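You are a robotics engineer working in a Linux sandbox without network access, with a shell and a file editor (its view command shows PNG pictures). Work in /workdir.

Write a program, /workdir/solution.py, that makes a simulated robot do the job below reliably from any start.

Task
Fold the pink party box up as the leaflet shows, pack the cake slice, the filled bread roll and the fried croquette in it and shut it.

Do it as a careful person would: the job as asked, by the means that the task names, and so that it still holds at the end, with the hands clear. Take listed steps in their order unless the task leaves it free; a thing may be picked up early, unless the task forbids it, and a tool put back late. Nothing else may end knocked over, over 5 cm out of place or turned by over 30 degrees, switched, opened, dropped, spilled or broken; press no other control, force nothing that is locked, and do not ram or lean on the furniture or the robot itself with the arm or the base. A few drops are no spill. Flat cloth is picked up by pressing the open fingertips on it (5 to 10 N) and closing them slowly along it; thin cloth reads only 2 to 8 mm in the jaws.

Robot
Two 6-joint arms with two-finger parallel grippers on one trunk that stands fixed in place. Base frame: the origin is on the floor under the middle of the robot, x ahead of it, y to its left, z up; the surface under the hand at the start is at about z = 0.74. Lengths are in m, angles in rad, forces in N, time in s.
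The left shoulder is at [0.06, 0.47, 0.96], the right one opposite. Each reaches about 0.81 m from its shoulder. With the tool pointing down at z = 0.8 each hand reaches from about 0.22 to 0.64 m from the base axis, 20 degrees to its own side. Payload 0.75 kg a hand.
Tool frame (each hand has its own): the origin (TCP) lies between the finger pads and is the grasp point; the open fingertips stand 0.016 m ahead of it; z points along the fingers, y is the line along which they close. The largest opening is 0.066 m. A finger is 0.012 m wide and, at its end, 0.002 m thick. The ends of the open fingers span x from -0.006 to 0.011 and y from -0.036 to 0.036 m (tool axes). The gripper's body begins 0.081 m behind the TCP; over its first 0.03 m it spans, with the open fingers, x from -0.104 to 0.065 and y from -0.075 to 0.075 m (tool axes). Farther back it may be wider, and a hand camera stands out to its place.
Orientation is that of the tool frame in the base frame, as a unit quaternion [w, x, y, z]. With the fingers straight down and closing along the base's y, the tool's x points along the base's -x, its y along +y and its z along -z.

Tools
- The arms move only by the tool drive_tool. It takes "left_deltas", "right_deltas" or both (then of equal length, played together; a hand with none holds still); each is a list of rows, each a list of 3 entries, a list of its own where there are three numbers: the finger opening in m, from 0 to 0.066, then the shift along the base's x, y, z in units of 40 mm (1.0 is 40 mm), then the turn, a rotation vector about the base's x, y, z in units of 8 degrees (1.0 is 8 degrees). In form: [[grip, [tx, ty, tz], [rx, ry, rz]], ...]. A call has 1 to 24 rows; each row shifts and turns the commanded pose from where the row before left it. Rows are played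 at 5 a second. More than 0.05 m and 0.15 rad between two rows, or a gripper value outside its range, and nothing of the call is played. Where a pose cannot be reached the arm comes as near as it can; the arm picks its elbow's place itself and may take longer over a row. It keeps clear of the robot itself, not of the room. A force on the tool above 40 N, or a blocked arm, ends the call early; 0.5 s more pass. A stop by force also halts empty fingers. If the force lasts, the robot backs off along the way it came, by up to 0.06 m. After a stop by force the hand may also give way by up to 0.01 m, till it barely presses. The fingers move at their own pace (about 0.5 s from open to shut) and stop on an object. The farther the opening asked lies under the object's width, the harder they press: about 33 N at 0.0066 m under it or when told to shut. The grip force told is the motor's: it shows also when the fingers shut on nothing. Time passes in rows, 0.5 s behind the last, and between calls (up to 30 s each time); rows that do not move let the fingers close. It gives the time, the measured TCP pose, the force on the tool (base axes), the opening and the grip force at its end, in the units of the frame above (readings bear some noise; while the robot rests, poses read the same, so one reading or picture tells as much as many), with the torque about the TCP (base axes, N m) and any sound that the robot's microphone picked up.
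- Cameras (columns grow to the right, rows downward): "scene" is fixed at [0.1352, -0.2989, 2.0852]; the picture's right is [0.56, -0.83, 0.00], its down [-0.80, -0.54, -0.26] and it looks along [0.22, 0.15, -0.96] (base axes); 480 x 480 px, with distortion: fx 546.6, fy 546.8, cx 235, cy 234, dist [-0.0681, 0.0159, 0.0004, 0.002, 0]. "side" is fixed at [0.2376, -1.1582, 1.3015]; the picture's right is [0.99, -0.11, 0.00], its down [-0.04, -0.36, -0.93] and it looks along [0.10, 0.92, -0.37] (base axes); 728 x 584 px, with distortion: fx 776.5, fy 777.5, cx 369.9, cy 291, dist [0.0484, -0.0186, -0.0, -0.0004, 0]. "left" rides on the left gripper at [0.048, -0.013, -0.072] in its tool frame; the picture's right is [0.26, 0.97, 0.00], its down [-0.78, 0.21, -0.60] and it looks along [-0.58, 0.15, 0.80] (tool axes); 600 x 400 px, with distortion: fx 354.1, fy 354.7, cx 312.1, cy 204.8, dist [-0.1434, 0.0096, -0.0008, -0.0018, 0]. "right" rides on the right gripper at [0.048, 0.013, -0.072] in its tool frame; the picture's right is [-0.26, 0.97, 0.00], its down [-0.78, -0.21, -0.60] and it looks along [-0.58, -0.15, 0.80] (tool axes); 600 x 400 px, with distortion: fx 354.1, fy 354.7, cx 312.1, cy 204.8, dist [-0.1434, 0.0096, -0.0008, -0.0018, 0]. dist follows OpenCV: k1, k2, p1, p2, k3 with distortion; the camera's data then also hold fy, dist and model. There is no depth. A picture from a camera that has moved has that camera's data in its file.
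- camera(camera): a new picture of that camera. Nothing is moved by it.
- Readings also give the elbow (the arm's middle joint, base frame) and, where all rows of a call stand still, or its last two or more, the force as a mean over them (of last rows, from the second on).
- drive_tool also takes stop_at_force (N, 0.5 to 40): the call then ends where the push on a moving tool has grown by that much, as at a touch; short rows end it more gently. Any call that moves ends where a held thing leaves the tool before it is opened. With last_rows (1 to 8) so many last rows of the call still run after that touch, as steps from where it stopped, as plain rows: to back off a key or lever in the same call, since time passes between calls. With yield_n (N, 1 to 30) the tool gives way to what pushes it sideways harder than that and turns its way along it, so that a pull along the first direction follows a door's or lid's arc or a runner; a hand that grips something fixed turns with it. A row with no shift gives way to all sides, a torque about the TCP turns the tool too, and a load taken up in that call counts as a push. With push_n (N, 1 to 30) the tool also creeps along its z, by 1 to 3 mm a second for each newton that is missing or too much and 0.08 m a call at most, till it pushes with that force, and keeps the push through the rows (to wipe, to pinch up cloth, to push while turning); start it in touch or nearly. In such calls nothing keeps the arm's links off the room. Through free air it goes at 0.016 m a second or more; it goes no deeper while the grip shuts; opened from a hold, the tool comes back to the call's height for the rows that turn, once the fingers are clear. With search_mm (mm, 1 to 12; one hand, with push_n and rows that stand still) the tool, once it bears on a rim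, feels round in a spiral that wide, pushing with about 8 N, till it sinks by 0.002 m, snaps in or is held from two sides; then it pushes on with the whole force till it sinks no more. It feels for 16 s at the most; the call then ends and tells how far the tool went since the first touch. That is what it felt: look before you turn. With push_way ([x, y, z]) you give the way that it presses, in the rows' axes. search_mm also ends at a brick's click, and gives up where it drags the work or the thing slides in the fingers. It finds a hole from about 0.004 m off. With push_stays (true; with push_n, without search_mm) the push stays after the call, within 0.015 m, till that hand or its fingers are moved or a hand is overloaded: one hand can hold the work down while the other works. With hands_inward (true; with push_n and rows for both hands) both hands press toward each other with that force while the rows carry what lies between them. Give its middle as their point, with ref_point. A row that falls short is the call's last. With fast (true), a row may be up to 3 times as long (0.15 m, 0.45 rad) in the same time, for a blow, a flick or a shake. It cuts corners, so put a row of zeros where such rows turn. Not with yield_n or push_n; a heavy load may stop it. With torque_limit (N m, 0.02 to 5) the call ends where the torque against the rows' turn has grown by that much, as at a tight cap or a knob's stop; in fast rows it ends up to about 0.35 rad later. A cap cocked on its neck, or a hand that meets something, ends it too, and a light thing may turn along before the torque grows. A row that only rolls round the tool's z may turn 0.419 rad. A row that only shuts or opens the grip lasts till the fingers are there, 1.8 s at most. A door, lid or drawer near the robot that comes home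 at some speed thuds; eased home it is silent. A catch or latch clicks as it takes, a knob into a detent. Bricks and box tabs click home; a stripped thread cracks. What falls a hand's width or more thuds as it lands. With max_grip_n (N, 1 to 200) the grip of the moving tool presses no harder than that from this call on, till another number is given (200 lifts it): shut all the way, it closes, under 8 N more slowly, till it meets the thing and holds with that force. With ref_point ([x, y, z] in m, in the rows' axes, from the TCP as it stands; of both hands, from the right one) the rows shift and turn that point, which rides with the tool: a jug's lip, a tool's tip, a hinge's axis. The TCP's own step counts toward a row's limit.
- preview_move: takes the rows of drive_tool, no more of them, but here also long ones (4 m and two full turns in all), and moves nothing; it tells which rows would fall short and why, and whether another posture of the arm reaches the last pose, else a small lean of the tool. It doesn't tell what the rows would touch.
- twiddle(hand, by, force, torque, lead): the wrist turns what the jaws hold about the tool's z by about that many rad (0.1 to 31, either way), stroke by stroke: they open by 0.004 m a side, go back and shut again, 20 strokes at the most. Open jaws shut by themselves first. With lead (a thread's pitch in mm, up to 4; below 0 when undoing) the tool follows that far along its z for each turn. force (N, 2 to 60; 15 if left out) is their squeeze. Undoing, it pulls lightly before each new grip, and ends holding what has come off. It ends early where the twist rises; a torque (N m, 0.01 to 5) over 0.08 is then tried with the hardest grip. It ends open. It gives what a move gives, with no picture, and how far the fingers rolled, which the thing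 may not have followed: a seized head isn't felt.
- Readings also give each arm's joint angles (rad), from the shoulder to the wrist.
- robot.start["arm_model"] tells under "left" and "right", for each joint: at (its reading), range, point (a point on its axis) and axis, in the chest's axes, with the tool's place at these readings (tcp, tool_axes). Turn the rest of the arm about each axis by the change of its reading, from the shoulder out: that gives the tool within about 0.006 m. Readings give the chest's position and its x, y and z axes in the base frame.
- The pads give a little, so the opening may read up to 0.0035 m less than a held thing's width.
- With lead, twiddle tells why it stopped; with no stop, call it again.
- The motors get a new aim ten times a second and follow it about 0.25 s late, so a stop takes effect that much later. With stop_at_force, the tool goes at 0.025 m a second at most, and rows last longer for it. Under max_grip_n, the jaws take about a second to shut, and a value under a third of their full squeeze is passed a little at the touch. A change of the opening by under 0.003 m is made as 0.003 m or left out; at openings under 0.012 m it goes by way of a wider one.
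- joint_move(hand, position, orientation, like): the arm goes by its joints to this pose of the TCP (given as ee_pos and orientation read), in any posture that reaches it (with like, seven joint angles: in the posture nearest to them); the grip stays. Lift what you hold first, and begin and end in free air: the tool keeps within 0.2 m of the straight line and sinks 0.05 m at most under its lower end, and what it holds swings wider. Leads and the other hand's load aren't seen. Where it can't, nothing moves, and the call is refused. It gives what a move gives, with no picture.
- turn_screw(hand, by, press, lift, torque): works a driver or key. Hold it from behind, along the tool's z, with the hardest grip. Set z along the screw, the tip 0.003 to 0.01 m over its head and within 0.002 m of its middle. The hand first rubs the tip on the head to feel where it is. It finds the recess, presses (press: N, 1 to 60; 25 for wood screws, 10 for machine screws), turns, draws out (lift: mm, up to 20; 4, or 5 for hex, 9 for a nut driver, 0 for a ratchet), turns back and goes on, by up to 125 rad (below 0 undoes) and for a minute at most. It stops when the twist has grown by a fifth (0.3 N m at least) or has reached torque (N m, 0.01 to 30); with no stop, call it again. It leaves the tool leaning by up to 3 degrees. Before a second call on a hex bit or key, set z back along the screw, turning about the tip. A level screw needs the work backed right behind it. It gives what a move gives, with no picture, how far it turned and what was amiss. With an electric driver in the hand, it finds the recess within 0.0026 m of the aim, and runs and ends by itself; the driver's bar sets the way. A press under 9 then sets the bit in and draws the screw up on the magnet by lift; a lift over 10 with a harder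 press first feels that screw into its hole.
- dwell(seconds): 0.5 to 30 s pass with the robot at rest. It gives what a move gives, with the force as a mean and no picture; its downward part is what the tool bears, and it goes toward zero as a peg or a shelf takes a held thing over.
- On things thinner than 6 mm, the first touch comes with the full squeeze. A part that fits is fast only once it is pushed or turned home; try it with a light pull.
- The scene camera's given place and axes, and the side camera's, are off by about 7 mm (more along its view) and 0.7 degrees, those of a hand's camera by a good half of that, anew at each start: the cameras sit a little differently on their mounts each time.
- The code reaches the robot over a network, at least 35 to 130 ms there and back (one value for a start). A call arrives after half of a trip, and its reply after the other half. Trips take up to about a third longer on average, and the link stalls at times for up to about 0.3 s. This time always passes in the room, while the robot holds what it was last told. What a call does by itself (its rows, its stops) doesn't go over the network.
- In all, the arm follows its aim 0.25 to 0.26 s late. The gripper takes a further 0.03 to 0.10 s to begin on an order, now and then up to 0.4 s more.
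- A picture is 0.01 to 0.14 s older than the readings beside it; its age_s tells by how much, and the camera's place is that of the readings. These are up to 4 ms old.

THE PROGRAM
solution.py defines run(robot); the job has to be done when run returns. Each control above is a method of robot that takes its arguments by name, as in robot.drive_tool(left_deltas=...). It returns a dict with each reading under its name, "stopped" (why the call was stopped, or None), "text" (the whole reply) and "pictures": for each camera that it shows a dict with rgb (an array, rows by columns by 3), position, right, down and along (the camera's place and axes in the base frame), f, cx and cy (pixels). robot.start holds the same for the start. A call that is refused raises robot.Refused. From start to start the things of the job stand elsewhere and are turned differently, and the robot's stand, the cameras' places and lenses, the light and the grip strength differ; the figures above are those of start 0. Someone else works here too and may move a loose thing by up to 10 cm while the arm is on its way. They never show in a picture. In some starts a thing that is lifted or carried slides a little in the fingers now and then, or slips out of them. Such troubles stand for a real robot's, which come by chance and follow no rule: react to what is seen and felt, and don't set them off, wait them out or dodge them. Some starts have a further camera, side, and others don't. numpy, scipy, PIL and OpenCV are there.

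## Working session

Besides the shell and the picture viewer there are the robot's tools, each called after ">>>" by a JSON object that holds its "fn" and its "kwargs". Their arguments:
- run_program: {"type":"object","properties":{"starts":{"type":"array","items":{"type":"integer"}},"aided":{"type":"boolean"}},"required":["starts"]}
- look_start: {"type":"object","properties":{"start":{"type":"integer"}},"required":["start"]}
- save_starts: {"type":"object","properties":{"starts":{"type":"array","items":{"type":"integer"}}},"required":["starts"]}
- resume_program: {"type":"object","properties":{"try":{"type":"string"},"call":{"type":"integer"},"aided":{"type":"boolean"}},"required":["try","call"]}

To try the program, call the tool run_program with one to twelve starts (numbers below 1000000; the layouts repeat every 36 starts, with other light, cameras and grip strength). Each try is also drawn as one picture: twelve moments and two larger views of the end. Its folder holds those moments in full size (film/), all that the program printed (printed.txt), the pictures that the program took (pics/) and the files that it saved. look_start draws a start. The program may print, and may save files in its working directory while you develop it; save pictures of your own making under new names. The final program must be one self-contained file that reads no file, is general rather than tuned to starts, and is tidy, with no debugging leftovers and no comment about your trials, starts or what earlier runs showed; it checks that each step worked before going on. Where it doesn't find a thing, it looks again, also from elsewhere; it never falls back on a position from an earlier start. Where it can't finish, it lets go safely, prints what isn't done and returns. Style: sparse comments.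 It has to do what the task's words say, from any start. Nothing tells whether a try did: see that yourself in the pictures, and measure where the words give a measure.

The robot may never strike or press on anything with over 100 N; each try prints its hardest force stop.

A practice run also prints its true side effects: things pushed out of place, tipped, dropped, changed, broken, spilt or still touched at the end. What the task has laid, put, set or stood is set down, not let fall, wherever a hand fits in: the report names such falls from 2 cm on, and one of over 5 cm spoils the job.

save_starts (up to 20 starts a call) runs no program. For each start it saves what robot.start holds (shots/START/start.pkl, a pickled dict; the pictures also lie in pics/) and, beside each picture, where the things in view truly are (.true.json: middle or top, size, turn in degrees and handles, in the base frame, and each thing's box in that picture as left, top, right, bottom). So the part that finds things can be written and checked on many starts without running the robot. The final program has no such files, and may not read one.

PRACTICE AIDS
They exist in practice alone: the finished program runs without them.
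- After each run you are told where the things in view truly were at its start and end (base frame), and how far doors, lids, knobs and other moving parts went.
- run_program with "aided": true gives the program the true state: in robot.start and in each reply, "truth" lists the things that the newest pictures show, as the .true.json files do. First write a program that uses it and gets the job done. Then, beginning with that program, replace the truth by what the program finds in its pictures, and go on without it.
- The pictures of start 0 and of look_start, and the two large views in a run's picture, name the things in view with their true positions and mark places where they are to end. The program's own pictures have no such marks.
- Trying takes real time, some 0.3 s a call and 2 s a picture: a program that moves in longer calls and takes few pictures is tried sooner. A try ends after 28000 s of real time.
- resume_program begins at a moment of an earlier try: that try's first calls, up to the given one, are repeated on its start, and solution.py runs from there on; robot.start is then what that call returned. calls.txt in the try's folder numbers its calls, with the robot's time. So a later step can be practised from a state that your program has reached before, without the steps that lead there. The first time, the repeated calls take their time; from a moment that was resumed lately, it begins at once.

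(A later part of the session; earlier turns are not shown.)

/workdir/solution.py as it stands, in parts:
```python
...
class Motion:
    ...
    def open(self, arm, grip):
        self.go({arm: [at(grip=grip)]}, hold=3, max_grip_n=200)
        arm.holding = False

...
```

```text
truly, at the end (base frame, m): pink party box middle [0.384, 0.009, 0.741], turned 0.0 degrees; cake slice middle [0.412, 0.002, 0.757], turned 1.0 degrees; pink party box inside top [0.384, 0.011, 0.743], turned 0.0 degrees; filled bread roll middle [0.342, 0.006, 0.757], turned -165.0 degrees; fried croquette middle [0.387, 0.047, 0.753], turned -179.0 degrees; pink party box wall top middle [0.384, -0.054, 0.8], turned to 88.4 degrees (shut 90.0, open 0.0); pink party box left front ear middle [0.332, -0.054, 0.77], turned to 89.6 degrees (shut 90.0, open 0.0); pink party box front wall middle [0.384, -0.058, 0.771], turned to 89.5 degrees (shut 90.0, open 0.0); pink party box inner wall middle [0.384, -0.05, 0.771], turned to 90.9 degrees (shut 90.0, open 0.0); pink party box lid flap middle [0.384, -0.046, 0.768], turned to 84.8 degrees (shut 90.0, open 0.0); pink party box left side middle [0.302, 0.009, 0.771], turned to 90.1 degrees (shut 90.0, open 0.0); pink party box left lid wing middle [0.307, 0.014, 0.775], turned to 91.1 degrees (shut 90.0, open 0.0); pink party box right front ear middle [0.436, -0.054, 0.77], turned to 89.6 degrees (shut 90.0, open 0.0); pink party box lid middle [0.384, 0.016, 0.796], turned to 95.0 degrees (shut 90.0, open 0.0); pink party box left back ear middle [0.331, 0.072, 0.77], turned to 89.8 degrees (shut 90.0, open 0.0); pink party box back wall middle [0.384, 0.077, 0.771], turned to 88.0 degrees (shut 90.0, open 0.0)
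truly, parts that move: pink party box left side turns from 90 (shut) to 0 (open) degrees: -0 at the start, -0 to 160.8 on the way, 90.1 at the end; pink party box left front ear turns from 90 (shut) to 0 (open) degrees: -0 at the start, -77.5 to 154.4 on the way, 89.6 at the end; pink party box front wall turns from 90 (shut) to 0 (open) degrees: -0 at the start, -0 to 90.5 on the way, 89.5 at the end; pink party box wall top turns from 90 (shut) to 0 (open) degrees: -0 at the start, -0 to 96.9 on the way, 88.4 at the end; pink party box left back ear turns from 90 (shut) to 0 (open) degrees: 0 at the start, -77.4 to 167.3 on the way, 89.8 at the end; pink party box inner wall turns from 90 (shut) to 0 (open) degrees: -0 at the start, -0 to 109.9 on the way, 90.9 at the end; pink party box back wall turns from 90 (shut) to 0 (open) degrees: -0 at the start, -0.5 to 90.5 on the way, 88 at the end; pink party box right side turns from 90 (shut) to 0 (open) degrees: -0 at the start, -0 to 160.7 on the way, 90.4 at the end

start 198: the program ran to its end; ended at 1120 s after 510 calls; force stops 0; side effects: none; picture: runs/130_start198/film.png
truly, at the start (base frame, m): pink party box middle [0.422, 0.068, 0.741], turned -13.0 degrees; cake slice middle [0.298, -0.186, 0.754], turned -160.0 degrees; pink party box inside top [0.423, 0.07, 0.743], turned -13.0 degrees; filled bread roll middle [0.481, -0.311, 0.754], turned 73.0 degrees; fried croquette middle [0.6, -0.202, 0.75], turned 50.0 degrees; pink party box left side middle [0.314, 0.092, 0.741], turned to -0.0 degrees (shut 90.0, open 0.0); pink party box left back ear middle [0.335, 0.182, 0.741], turned to 0.0 degrees (shut 90.0, open 0.0); pink party box back wall middle [0.443, 0.161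, 0.741], turned to -0.0 degrees (shut 90.0, open 0.0); pink party box left front ear middle [0.294, 0.001, 0.741], turned to -0.0 degrees (shut 90.0, open 0.0); pink party box front wall middle [0.402, -0.026, 0.741], turned to -0.0 degrees (shut 90.0, open 0.0); pink party box inner wall middle [0.388, -0.088, 0.741], turned to -0.0 degrees (shut 90.0, open 0.0); pink party box left lid wing middle [0.367, 0.274, 0.741], turned to 0.0 degrees (shut 90.0, open 0.0); pink party box wall top middle [0.395, -0.057, 0.741], turned to -0.0 degrees (shut 90.0, open 0.0); pink party box lid middle [0.463, 0.25, 0.741], turned to -0.0 degrees (shut 90.0, open 0.0); pink party box right side middle [0.53, 0.044, 0.741], turned to -0.0 degrees (shut 90.0, open 0.0); pink party box right back ear middle [0.55, 0.134, 0.741], turned to 0.0 degrees (shut 90.0, open 0.0)
truly, at the end (base frame, m): pink party box middle [0.39, 0.009, 0.741], turned -2.0 degrees; cake slice middle [0.418, 0.002, 0.757], turned 178.0 degrees; pink party box inside top [0.39, 0.01, 0.743], turned -2.0 degrees; filled bread roll middle [0.351, 0.01, 0.757], turned 72.0 degrees; fried croquette middle [0.395, 0.048, 0.753], turned 2.0 degrees; pink party box wall top middle [0.388, -0.055, 0.8], turned to 87.3 degrees (shut 90.0, open 0.0); pink party box left front ear middle [0.336, -0.053, 0.771], turned to 89.6 degrees (shut 90.0, open 0.0); pink party box front wall middle [0.388, -0.058, 0.771], turned to 89.5 degrees (shut 90.0, open 0.0); pink party box inner wall middle [0.388, -0.051, 0.771], turned to 92.0 degrees (shut 90.0, open 0.0); pink party box lid flap middle [0.388, -0.046, 0.768], turned to 84.8 degrees (shut 90.0, open 0.0); pink party box left side middle [0.308, 0.011, 0.771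], turned to 89.8 degrees (shut 90.0, open 0.0); pink party box left lid wing middle [0.313, 0.016, 0.775], turned to 91.1 degrees (shut 90.0, open 0.0); pink party box right front ear middle [0.439, -0.056, 0.77], turned to 89.6 degrees (shut 90.0, open 0.0); pink party box lid middle [0.39, 0.016, 0.796], turned to 95.0 degrees (shut 90.0, open 0.0); pink party box left back ear middle [0.339, 0.074, 0.771], turned to 89.5 degrees (shut 90.0, open 0.0); pink party box back wall middle [0.392, 0.076, 0.771], turned to 88.0 degrees (shut 90.0, open 0.0)
truly, parts that move: pink party box left side turns from 90 (shut) to 0 (open) degrees: -0 at the start, -0 to 160.6 on the way, 89.8 at the end; pink party box left back ear turns from 90 (shut) to 0 (open) degrees: 0 at the start, -76.6 to 152.8 on the way, 89.5 at the end; pink party box back wall turns from 90 (shut) to 0 (open) degrees: -0 at the start, -0.2 to 90.5 on the way, 88 at the end; pink party box left front ear turns from 90 (shut) to 0 (open) degrees: -0 at the start, -76.7 to 157 on the way, 89.6 at the end; pink party box front wall turns from 90 (shut) to 0 (open) degrees: -0 at the start, -0 to 90.6 on the way, 89.5 at the end; pink party box inner wall turns from 90 (shut) to 0 (open) degrees: -0 at the start, -0 to 109.8 on the way, 92 at the end; pink party box left lid wing turns from 90 (shut) to 0 (open) degrees: 0 at the start, 0 to 172 on the way, 91.1 at the end; pink party box wall top turns from 90 (shut) to 0 (open) degrees: -0 at the start, -0 to 97.4 on the way, 87.3 at the end

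start 199: the program ran to its end; ended at 1088 s after 482 calls; force stops 0; side effects: none; picture: runs/130_start199/film.png
truly, at the start (base frame, m): pink party box middle [0.448, 0.253, 0.741], turned 0.0 degrees; cake slice middle [0.439, -0.148, 0.754], turned 102.0 degrees; pink party box inside top [0.448, 0.255, 0.743], turned 0.0 degrees; filled bread roll middle [0.281, 0.033, 0.754], turned 47.0 degrees; fried croquette middle [0.367, -0.063, 0.75], turned -156.0 degrees; pink party box back wall middle [0.448, 0.349, 0.741], turned to -0.0 degrees (shut 90.0, open 0.0); pink party box left back ear middle [0.338, 0.347, 0.741], turned to 0.0 degrees (shut 90.0, open 0.0); pink party box lid middle [0.449, 0.439, 0.741], turned to -0.0 degrees (shut 90.0, open 0.0); pink party box left lid wing middle [0.351, 0.443, 0.741], turned to 0.0 degrees (shut 90.0, open 0.0); pink party box left side middle [0.337, 0.254, 0.741], turned to -0.0 degrees (shut 90.0, open 0.0); pink party box right back ear middle [0.559, 0.345, 0.741], turned to 0.0 degrees (shut 90.0, open 0.0); pink party box inner wall middle [0.446, 0.093, 0.741], turned to -0.0 degrees (shut 90.0, open 0.0); pink party box right lid wing middle [0.548, 0.442, 0.741], turned to 0.0 degrees (shut 90.0, open 0.0); pink party box lid flap middle [0.45, 0.525, 0.741], turned to -0.0 degrees (shut 90.0, open 0.0); pink party box right side middle [0.558, 0.252, 0.741], turned to -0.0 degrees (shut 90.0, open 0.0); pink party box wall top middle [0.447, 0.125, 0.741], turned to -0.0 degrees (shut 90.0, open 0.0)
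truly, at the end (base frame, m): pink party box middle [0.38, 0.007, 0.741], turned -2.0 degrees; cake slice middle [0.404, 0.001, 0.757], turned 178.0 degrees; pink party box inside top [0.38, 0.008, 0.743], turned -2.0 degrees; filled bread roll middle [0.341, 0.007, 0.757], turned 73.0 degrees; fried croquette middle [0.383, 0.045, 0.753], turned 178.0 degrees; pink party box wall top middle [0.379, -0.057, 0.799], turned to 94.0 degrees (shut 90.0, open 0.0); pink party box left front ear middle [0.327, -0.055, 0.77], turned to 89.6 degrees (shut 90.0, open 0.0); pink party box front wall middle [0.379, -0.06, 0.771], turned to 89.5 degrees (shut 90.0, open 0.0); pink party box inner wall middle [0.379, -0.053, 0.77], turned to 85.3 degrees (shut 90.0, open 0.0); pink party box lid flap middle [0.379, -0.049, 0.768], turned to 84.7 degrees (shut 90.0, open 0.0); pink party box left side middle [0.299, 0.009, 0.771], turned to 90.2 degrees (shut 90.0, open 0.0); pink party box left lid wing middle [0.304, 0.014, 0.775], turned to 90.8 degrees (shut 90.0, open 0.0); pink party box right front ear middle [0.43, -0.058, 0.77], turned to 89.6 degrees (shut 90.0, open 0.0); pink party box lid middle [0.38, 0.014, 0.796], turned to 95.0 degrees (shut 90.0, open 0.0); pink party box left back ear middle [0.33, 0.071, 0.77], turned to 89.6 degrees (shut 90.0, open 0.0); pink party box back wall middle [0.382, 0.074, 0.771], turned to 88.0 degrees (shut 90.0, open 0.0)
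truly, parts that move: pink party box back wall turns from 90 (shut) to 0 (open) degrees: -0 at the start, -0.3 to 90.6 on the way, 88 at the end; pink party box left back ear turns from 90 (shut) to 0 (open) degrees: 0 at the start, -78.2 to 168.6 on the way, 89.6 at the end; pink party box lid turns from 90 (shut) to 0 (open) degrees: -0 at the start, -0.4 to 95 on the way, 95 at the end; pink party box left lid wing turns from 90 (shut) to 0 (open) degrees: 0 at the start, 0 to 172 on the way, 90.8 at the end; pink party box left side turns from 90 (shut) to 0 (open) degrees: -0 at the start, -0 to 161 on the way, 90.2 at the end; pink party box right back ear turns from 90 (shut) to 0 (open) degrees: 0 at the start, -76.5 to 169.9 on the way, 89.5 at the end; pink party box inner wall turns from 90 (shut) to 0 (open) degrees: -0 at the start, -0 to 111.1 on the way, 85.3 at the end; pink party box right lid wing turns from 90 (shut) to 0 (open) degrees: 0 at the start, 0 to 172 on the way, 100.3 at the end

start 200: the program ran to its end; ended at 1127 s after 491 calls; force stops 0; side effects: none; picture: runs/130_start200/film.png
truly, at the start (base frame, m): pink party box middle [0.416, 0.217, 0.741], turned -21.0 degrees; cake slice middle [0.309, -0.079, 0.754], turned 63.0 degrees; pink party box inside top [0.416, 0.219, 0.743], turned -21.0 degrees; filled bread roll middle [0.413, -0.154, 0.754], turned 59.0 degrees; fried croquette middle [0.427, -0.046, 0.75], turned 52.0 degrees; pink party box left side middle [0.313, 0.257, 0.741], turned to -0.0 degrees (shut 90.0, open 0.0); pink party box front wall middle [0.381, 0.128, 0.741], turned to -0.0 degrees (shut 90.0, open 0.0); pink party box left front ear middle [0.279, 0.171,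 0.741], turned to -0.0 degrees (shut 90.0, open 0.0); pink party box wall top middle [0.369, 0.098, 0.741], turned to -0.0 degrees (shut 90.0, open 0.0); pink party box back wall middle [0.45, 0.307, 0.741], turned to -0.0 degrees (shut 90.0, open 0.0); pink party box left back ear middle [0.346, 0.344, 0.741], turned to 0.0 degrees (shut 90.0, open 0.0); pink party box inner wall middle [0.358, 0.068, 0.741], turned to -0.0 degrees (shut 90.0, open 0.0); pink party box right side middle [0.519, 0.177, 0.741], turned to -0.0 degrees (shut 90.0, open 0.0); pink party box right front ear middle [0.485, 0.091, 0.741], turned to -0.0 degrees (shut 90.0, open 0.0); pink party box right back ear middle [0.552, 0.264, 0.741], turned to 0.0 degrees (shut 90.0, open 0.0); pink party box lid middle [0.483, 0.391, 0.741], turned to -0.0 degrees (shut 90.0, open 0.0)
truly, at the end (base frame, m): pink party box middle [0.391, 0.007, 0.741], turned -1.0 degrees; cake slice middle [0.42, 0.001, 0.757], turned -1.0 degrees; pink party box inside top [0.391, 0.009, 0.743], turned -1.0 degrees; filled bread roll middle [0.35, 0.009, 0.757], turned 58.0 degrees; fried croquette middle [0.398, 0.047, 0.753], turned 0.0 degrees; pink party box wall top middle [0.39, -0.056, 0.8], turned to 89.5 degrees (shut 90.0, open 0.0); pink party box left front ear middle [0.338, -0.055, 0.77], turned to 89.6 degrees (shut 90.0, open 0.0); pink party box front wall middle [0.39, -0.06, 0.771], turned to 89.5 degrees (shut 90.0, open 0.0); pink party box inner wall middle [0.39, -0.052, 0.771], turned to 89.8 degrees (shut 90.0, open 0.0); pink party box lid flap middle [0.39, -0.048, 0.768], turned to 84.8 degrees (shut 90.0, open 0.0); pink party box left side middle [0.31, 0.009, 0.771], turned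 to 90.5 degrees (shut 90.0, open 0.0); pink party box left lid wing middle [0.315, 0.014, 0.775], turned to 91.0 degrees (shut 90.0, open 0.0); pink party box right front ear middle [0.442, -0.057, 0.77], turned to 89.6 degrees (shut 90.0, open 0.0); pink party box lid middle [0.392, 0.014, 0.796], turned to 95.0 degrees (shut 90.0, open 0.0); pink party box left back ear middle [0.341, 0.072, 0.77], turned to 90.0 degrees (shut 90.0, open 0.0); pink party box back wall middle [0.393, 0.075, 0.771], turned to 88.0 degrees (shut 90.0, open 0.0)
truly, parts that move: pink party box left side turns from 90 (shut) to 0 (open) degrees: -0 at the start, -0 to 161 on the way, 90.5 at the end; pink party box front wall turns from 90 (shut) to 0 (open) degrees: -0 at the start, -0 to 90.5 on the way, 89.5 at the end; pink party box left front ear turns from 90 (shut) to 0 (open) degrees: -0 at the start, -78.1 to 153 on the way, 89.6 at the end; pink party box wall top turns from 90 (shut) to 0 (open) degrees: -0 at the start, -0 to 96.7 on the way, 89.5 at the end; pink party box back wall turns from 90 (shut) to 0 (open) degrees: -0 at the start, -0.5 to 90.6 on the way, 88 at the end; pink party box left back ear turns from 90 (shut) to 0 (open) degrees: 0 at the start, -78.1 to 168.3 on the way, 90 at the end; pink party box inner wall turns from 90 (shut) to 0 (open) degrees: -0 at the start, -0 to 112.9 on the way, 89.8 at the end; pink party box right side turns from 90 (shut) to 0 (open) degrees: -0 at the start, -0 to 160.8 on the way, 90.5 at the end

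start 201: the program ran to its end; ended at 1109 s after 496 calls; force stops 0; side effects: none; picture: runs/130_start201/film.png
truly, at the start (base frame, m): pink party box middle [0.472, 0.189, 0.741], turned -17.0 degrees; cake slice middle [0.353, -0.209, 0.754], turned -139.0 degrees; pink party box inside top [0.472, 0.19, 0.743], turned -17.0 degrees; filled bread roll middle [0.432, -0.088, 0.754], turned -10.0 degrees; fried croquette middle [0.516, -0.133, 0.75], turned -50.0 degrees; pink party box left front ear middle [0.339, 0.133, 0.741], turned to -0.0 degrees (shut 90.0, open 0.0); pink party box left side middle [0.366, 0.222, 0.741], turned to -0.0 degrees (shut 90.0, open 0.0); pink party box inner wall middle [0.424, 0.036, 0.741], turned to -0.0 degrees (shut 90.0, open 0.0); pink party box wall top middle [0.434, 0.066, 0.741], turned to -0.0 degrees (shut 90.0, open 0.0); pink party box front wall middle [0.443, 0.097, 0.741], turned to -0.0 degrees (shut 90.0, open 0.0); pink party box left back ear middle [0.394, 0.31, 0.741], turned to 0.0 degrees (shut 90.0, open 0.0); pink party box right front ear middle [0.55, 0.067, 0.741], turned to -0.0 degrees (shut 90.0, open 0.0); pink party box back wall middle [0.5, 0.28, 0.741], turned to -0.0 degrees (shut 90.0, open 0.0); pink party box right side middle [0.578, 0.156, 0.741], turned to -0.0 degrees (shut 90.0, open 0.0)
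truly, at the end (base frame, m): pink party box middle [0.385, 0.007, 0.741], turned -1.0 degrees; cake slice middle [0.414, -0.006, 0.757], turned 179.0 degrees; pink party box inside top [0.385, 0.009, 0.743], turned -1.0 degrees; filled bread roll middle [0.347, 0.005, 0.757], turned -16.0 degrees; fried croquette middle [0.391, 0.042, 0.753], turned 0.0 degrees; pink party box wall top middle [0.384, -0.057, 0.8], turned to 89.4 degrees (shut 90.0, open 0.0); pink party box left front ear middle [0.332, -0.056, 0.77], turned to 89.6 degrees (shut 90.0, open 0.0); pink party box front wall middle [0.384, -0.06, 0.771], turned to 89.5 degrees (shut 90.0, open 0.0); pink party box inner wall middle [0.384, -0.053, 0.771], turned to 89.9 degrees (shut 90.0, open 0.0); pink party box lid flap middle [0.384, -0.048, 0.769], turned to 85.2 degrees (shut 90.0, open 0.0); pink party box left side middle [0.304, 0.008, 0.771], turned to 90.5 degrees (shut 90.0, open 0.0); pink party box left lid wing middle [0.309, 0.013, 0.775], turned to 92.6 degrees (shut 90.0, open 0.0); pink party box right front ear middle [0.436, -0.057, 0.77], turned to 89.6 degrees (shut 90.0, open 0.0); pink party box lid middle [0.385, 0.014, 0.797], turned to 94.6 degrees (shut 90.0, open 0.0); pink party box left back ear middle [0.334, 0.071, 0.77], turned to 89.5 degrees (shut 90.0, open 0.0); pink party box back wall middle [0.386, 0.074, 0.771], turned to 88.0 degrees (shut 90.0, open 0.0)
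truly, parts that move: pink party box left front ear turns from 90 (shut) to 0 (open) degrees: -0 at the start, -77.7 to 152.5 on the way, 89.6 at the end; pink party box left side turns from 90 (shut) to 0 (open) degrees: -0 at the start, -0 to 160.9 on the way, 90.5 at the end; pink party box inner wall turns from 90 (shut) to 0 (open) degrees: -0 at the start, -0 to 111 on the way, 89.9 at the end; pink party box wall top turns from 90 (shut) to 0 (open) degrees: -0 at the start, -0 to 96 on the way, 89.4 at the end; pink party box front wall turns from 90 (shut) to 0 (open) degrees: -0 at the start, -0 to 90.5 on the way, 89.5 at the end; pink party box left back ear turns from 90 (shut) to 0 (open) degrees: 0 at the start, -77.7 to 168.2 on the way, 89.5 at the end; pink party box right front ear turns from 90 (shut) to 0 (open) degrees: -0 at the start, -77.8 to 153.9 on the way, 89.6 at the end; pink party box back wall turns from 90 (shut) to 0 (open) degrees: -0 at the start, -0.4 to 90.6 on the way, 88 at the end

start 202: the program ran to its end; ended at 1138 s after 489 calls; force stops 0; side effects: none; picture: runs/130_start202/film.png
truly, at the start (base frame, m): pink party box middle [0.405, 0.223, 0.741], turned -14.0 degrees; cake slice middle [0.309, 0.011, 0.754], turned -25.0 degrees; pink party box inside top [0.406, 0.224, 0.743], turned -14.0 degrees; filled bread roll middle [0.416, -0.06, 0.754], turned 164.0 degrees; fried croquette middle [0.538, 0.004, 0.75], turned 51.0 degrees; pink party box left side middle [0.298, 0.249, 0.741], turned to -0.0 degrees (shut 90.0, open 0.0); pink party box left front ear middle [0.276, 0.159, 0.741], turned to -0.0 degrees (shut 90.0, open 0.0); pink party box front wall middle [0.382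, 0.129, 0.741], turned to -0.0 degrees (shut 90.0, open 0.0); pink party box left back ear middle [0.32, 0.339, 0.741], turned to 0.0 degrees (shut 90.0, open 0.0); pink party box back wall middle [0.428, 0.316, 0.741], turned to -0.0 degrees (shut 90.0, open 0.0); pink party box wall top middle [0.375, 0.098, 0.741], turned to -0.0 degrees (shut 90.0, open 0.0); pink party box inner wall middle [0.367, 0.067, 0.741], turned to -0.0 degrees (shut 90.0, open 0.0); pink party box right side middle [0.513, 0.196, 0.741], turned to -0.0 degrees (shut 90.0, open 0.0); pink party box right front ear middle [0.491, 0.106, 0.741], turned to -0.0 degrees (shut 90.0, open 0.0); pink party box right back ear middle [0.534, 0.286, 0.741], turned to 0.0 degrees (shut 90.0, open 0.0); pink party box lid middle [0.449, 0.404, 0.741], turned to -0.0 degrees (shut 90.0, open 0.0)
truly, at the end (base frame, m): pink party box middle [0.385, 0.01, 0.741], turned -1.0 degrees; cake slice middle [0.412, 0.008, 0.757], turned -2.0 degrees; pink party box inside top [0.385, 0.011, 0.743], turned -1.0 degrees; filled bread roll middle [0.344, 0.008, 0.757], turned 162.0 degrees; fried croquette middle [0.394, 0.053, 0.753], turned 179.0 degrees; pink party box wall top middle [0.383, -0.054, 0.799], turned to 93.8 degrees (shut 90.0, open 0.0); pink party box left front ear middle [0.331, -0.053, 0.77], turned to 89.6 degrees (shut 90.0, open 0.0); pink party box front wall middle [0.383, -0.057, 0.771], turned to 89.5 degrees (shut 90.0, open 0.0); pink party box inner wall middle [0.383, -0.05, 0.77], turned to 85.5 degrees (shut 90.0, open 0.0); pink party box lid flap middle [0.384, -0.046, 0.769], turned to 84.8 degrees (shut 90.0, open 0.0); pink party box right front ear middle [0.435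, -0.055, 0.77], turned to 89.6 degrees (shut 90.0, open 0.0); pink party box left side middle [0.303, 0.012, 0.771], turned to 90.1 degrees (shut 90.0, open 0.0); pink party box left lid wing middle [0.308, 0.017, 0.775], turned to 90.6 degrees (shut 90.0, open 0.0); pink party box lid middle [0.385, 0.017, 0.796], turned to 95.0 degrees (shut 90.0, open 0.0); pink party box left back ear middle [0.334, 0.074, 0.77], turned to 89.5 degrees (shut 90.0, open 0.0); pink party box back wall middle [0.387, 0.077, 0.771], turned to 88.0 degrees (shut 90.0, open 0.0)
truly, parts that move: pink party box left side turns from 90 (shut) to 0 (open) degrees: -0 at the start, -0 to 161 on the way, 90.1 at the end; pink party box left front ear turns from 90 (shut) to 0 (open) degrees: -0 at the start, -78.1 to 159.4 on the way, 89.6 at the end; pink party box front wall turns from 90 (shut) to 0 (open) degrees: -0 at the start, -0 to 90.5 on the way, 89.5 at the end; pink party box left back ear turns from 90 (shut) to 0 (open) degrees: 0 at the start, -78 to 166.8 on the way, 89.5 at the end; pink party box back wall turns from 90 (shut) to 0 (open) degrees: -0 at the start, -0.6 to 90.5 on the way, 88 at the end; pink party box wall top turns from 90 (shut) to 0 (open) degrees: -0 at the start, -0 to 97.6 on the way, 93.8 at the end; pink party box inner wall turns from 90 (shut) to 0 (open) degrees: -0 at the start, -0 to 112.4 on the way, 85.5 at the end; pink party box right side turns from 90 (shut) to 0 (open) degrees: -0 at the start, -0 to 161.1 on the way, 90.7 at the end

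start 203: the program ran to its end; ended at 1154 s after 498 calls; force stops 0; side effects: none; picture: runs/130_start203/film.png
truly, at the start (base frame, m): pink party box middle [0.364, 0.012, 0.741], turned -17.0 degrees; cake slice middle [0.566, -0.082, 0.754], turned -5.0 degrees; pink party box inside top [0.364, 0.014, 0.743], turned -17.0 degrees; filled bread roll middle [0.422, -0.28, 0.754], turned 118.0 degrees; fried croquette middle [0.276, -0.225, 0.75], turned 85.0 degrees; pink party box back wall middle [0.391, 0.104, 0.741], turned to -0.0 degrees (shut 90.0, open 0.0); pink party box left back ear middle [0.284, 0.133, 0.741], turned to 0.0 degrees (shut 90.0, open 0.0); pink party box left side middle [0.257, 0.044, 0.741], turned to -0.0 degrees (shut 90.0, open 0.0); pink party box lid middle [0.417, 0.191, 0.741], turned to -0.0 degrees (shut 90.0, open 0.0); pink party box left lid wing middle [0.323, 0.222, 0.741], turned to 0.0 degrees (shut 90.0, open 0.0); pink party box front wall middle [0.336, -0.079, 0.741], turned to -0.0 degrees (shut 90.0, open 0.0); pink party box left front ear middle [0.231, -0.045, 0.741], turned to -0.0 degrees (shut 90.0, open 0.0); pink party box right back ear middle [0.496, 0.07, 0.741], turned to 0.0 degrees (shut 90.0, open 0.0); pink party box right side middle [0.47, -0.019, 0.741], turned to -0.0 degrees (shut 90.0, open 0.0); pink party box wall top middle [0.327, -0.11, 0.741], turned to -0.0 degrees (shut 90.0, open 0.0); pink party box right lid wing middle [0.512, 0.166, 0.741], turned to 0.0 degrees (shut 90.0, open 0.0)
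truly, at the end (base frame, m): pink party box middle [0.375, 0.011, 0.741], turned 0.0 degrees; cake slice middle [0.402, 0.007, 0.757], turned 1.0 degrees; pink party box inside top [0.375, 0.013, 0.743], turned 0.0 degrees; filled bread roll middle [0.34, 0.01, 0.757], turned 105.0 degrees; fried croquette middle [0.379, 0.051, 0.753], turned 2.0 degrees; pink party box wall top middle [0.375, -0.052, 0.799], turned to 93.8 degrees (shut 90.0, open 0.0); pink party box left front ear middle [0.323, -0.053, 0.771], turned to 89.6 degrees (shut 90.0, open 0.0); pink party box front wall middle [0.375, -0.056, 0.771], turned to 89.5 degrees (shut 90.0, open 0.0); pink party box inner wall middle [0.375, -0.049, 0.77], turned to 85.5 degrees (shut 90.0, open 0.0); pink party box lid flap middle [0.375, -0.044, 0.769], turned to 85.1 degrees (shut 90.0, open 0.0); pink party box left side middle [0.294, 0.011, 0.771], turned to 89.9 degrees (shut 90.0, open 0.0); pink party box left lid wing middle [0.299, 0.016, 0.775], turned to 93.2 degrees (shut 90.0, open 0.0); pink party box right front ear middle [0.427, -0.052, 0.77], turned to 89.6 degrees (shut 90.0, open 0.0); pink party box lid middle [0.375, 0.018, 0.797], turned to 94.7 degrees (shut 90.0, open 0.0); pink party box left back ear middle [0.323, 0.074, 0.771], turned to 89.5 degrees (shut 90.0, open 0.0); pink party box back wall middle [0.375, 0.079, 0.771], turned to 88.0 degrees (shut 90.0, open 0.0)
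truly, parts that move: pink party box back wall turns from 90 (shut) to 0 (open) degrees: -0 at the start, -0.8 to 90.5 on the way, 88 at the end; pink party box left back ear turns from 90 (shut) to 0 (open) degrees: 0 at the start, -78.5 to 167.7 on the way, 89.5 at the end; pink party box left side turns from 90 (shut) to 0 (open) degrees: -0 at the start, -0 to 161.1 on the way, 89.9 at the end; pink party box lid turns from 90 (shut) to 0 (open) degrees: -0 at the start, -0.5 to 94.7 on the way, 94.7 at the end; pink party box left lid wing turns from 90 (shut) to 0 (open) degrees: 0 at the start, 0 to 172 on the way, 93.2 at the end; pink party box front wall turns from 90 (shut) to 0 (open) degrees: -0 at the start, -0 to 90.5 on the way, 89.5 at the end; pink party box left front ear turns from 90 (shut) to 0 (open) degrees: -0 at the start, -78.5 to 154.8 on the way, 89.6 at the end; pink party box right back ear turns from 90 (shut) to 0 (open) degrees: 0 at the start, -78.1 to 169.4 on the way, 89.5 at the end
trying again: the cake slice has moved
```

```bash
cd /workdir && cmp solution.py old/final_130.py && python3 - <<'E'
import glob,cv2,numpy as np
ims=[]
for d in sorted(glob.glob('runs/130_*')):
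    im=cv2.resize(cv2.imread(sorted(glob.glob(d+'/pics/*_right.png'))[-1]),(330,220),interpolation=cv2.INTER_AREA)
    cv2.putText(im,d[-3:],(4,18),0,0.6,(0,255,255),2); ims.append(im)
cv2.imwrite('v/end130.png',np.vstack([np.hstack(ims[i:i+4]) for i in (0,4,8)]))
rows=[]
for n in (194,195,196,203):
    d=f'runs/130_start{n}'
    calls=[l.split() for l in open(d+'/calls.txt')]
    cams=[i for i,c in enumerate(calls) if c[-1]=='camera']
    pics=sorted(p for p in glob.glob(d+'/pics/*.png') if not p.split('/')[-1].startswith('000'))
    names=[p.split('_')[-1][:-4] for p in pics]
    # a recovery: a right picture, then scene, left, right, then a lone scene picture
    for k in range(4,len(names)-4):
        if names[k:k+5]==['right','scene','left','right','scene'] and (k+5==len(names) or names[k+5]!='left'):
            print(n,[p.split('/')[-1] for p in pics[k-2:k+6]])
E
```

```text
194 ['455_right.png', '457_right.png', '459_right.png', '462_scene.png', '463_left.png', '464_right.png', '466_scene.png', '469_right.png']
195 ['084_right.png', '086_right.png', '089_right.png', '092_scene.png', '093_left.png', '094_right.png', '096_scene.png', '098_right.png']
196 ['518_right.png', '521_right.png', '523_right.png', '527_scene.png', '528_left.png', '529_right.png', '531_scene.png', '534_right.png']
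203 ['091_right.png', '095_right.png', '097_right.png', '103_scene.png', '104_left.png', '105_right.png', '107_scene.png', '110_right.png']
```

View /workdir/v/end130.png

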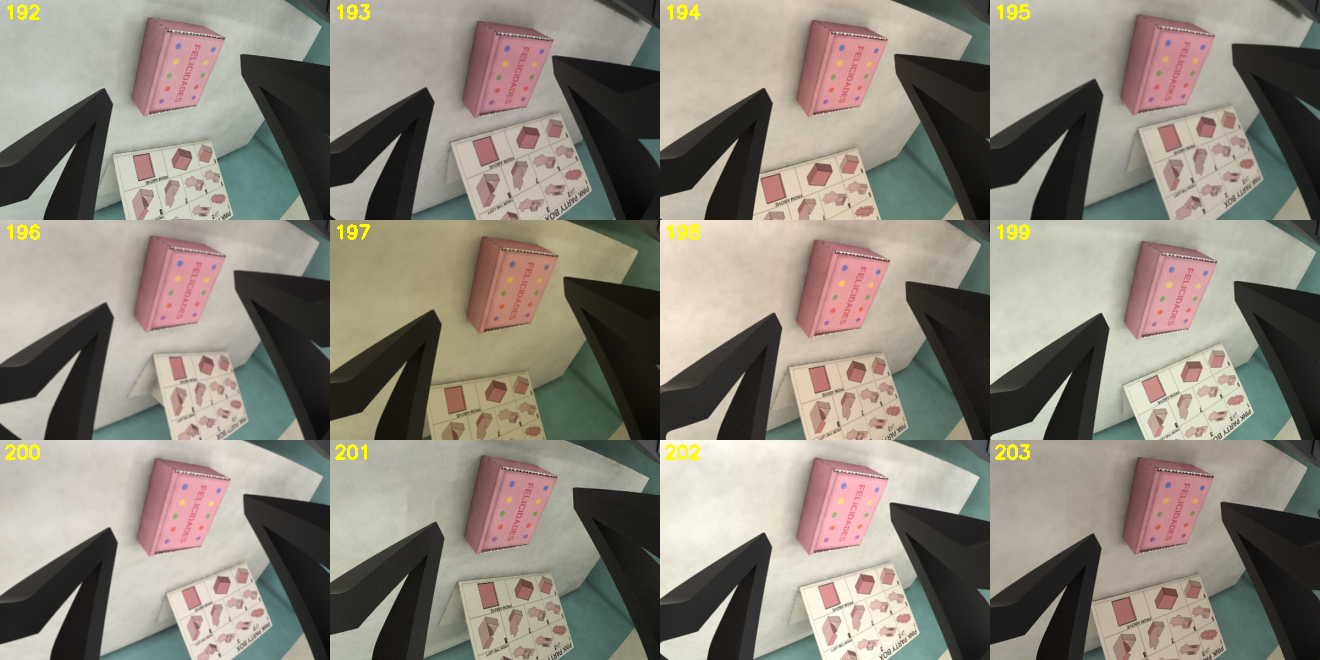

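```bash
cd /workdir && python3 - <<'E'
import cv2,numpy as np
rows=[]
for n,ps in ((194,('457','459')),(195,('086','089')),(196,('521','523')),(203,('095','097'))):
    col=[]
    for p in ps:
        im=cv2.resize(cv2.imread(f'runs/130_start{n}/pics/{p}_right.png'),(330,220),interpolation=cv2.INTER_AREA)
        cv2.putText(im,f'{n} {p}',(4,18),0,0.6,(0,255,255),2); col.append(im)
    rows.append(np.vstack(col))
cv2.imwrite('v/retry130.png',np.hstack(rows))
E
```

```text
(no output)
```

View /workdir/v/retry130.png

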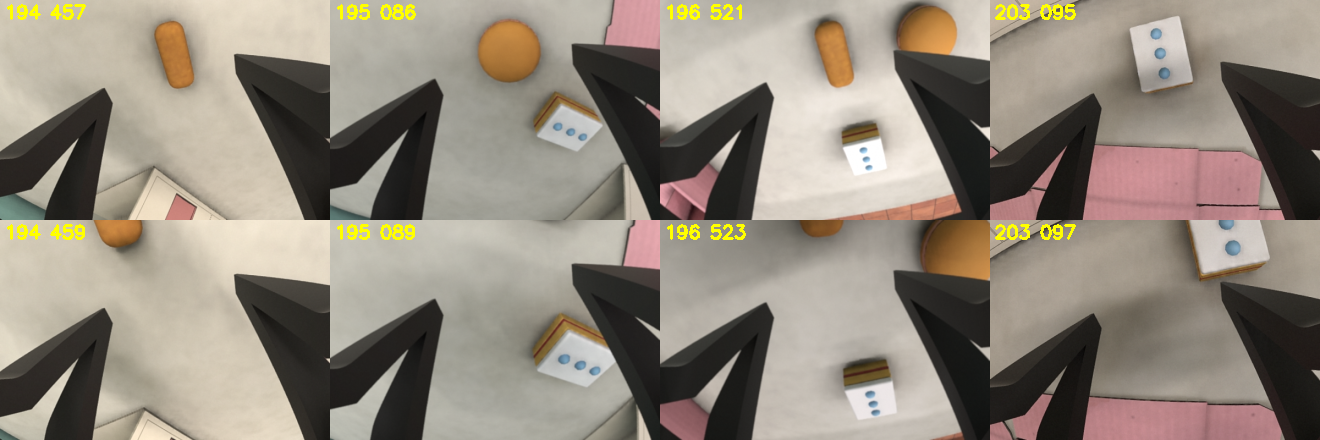

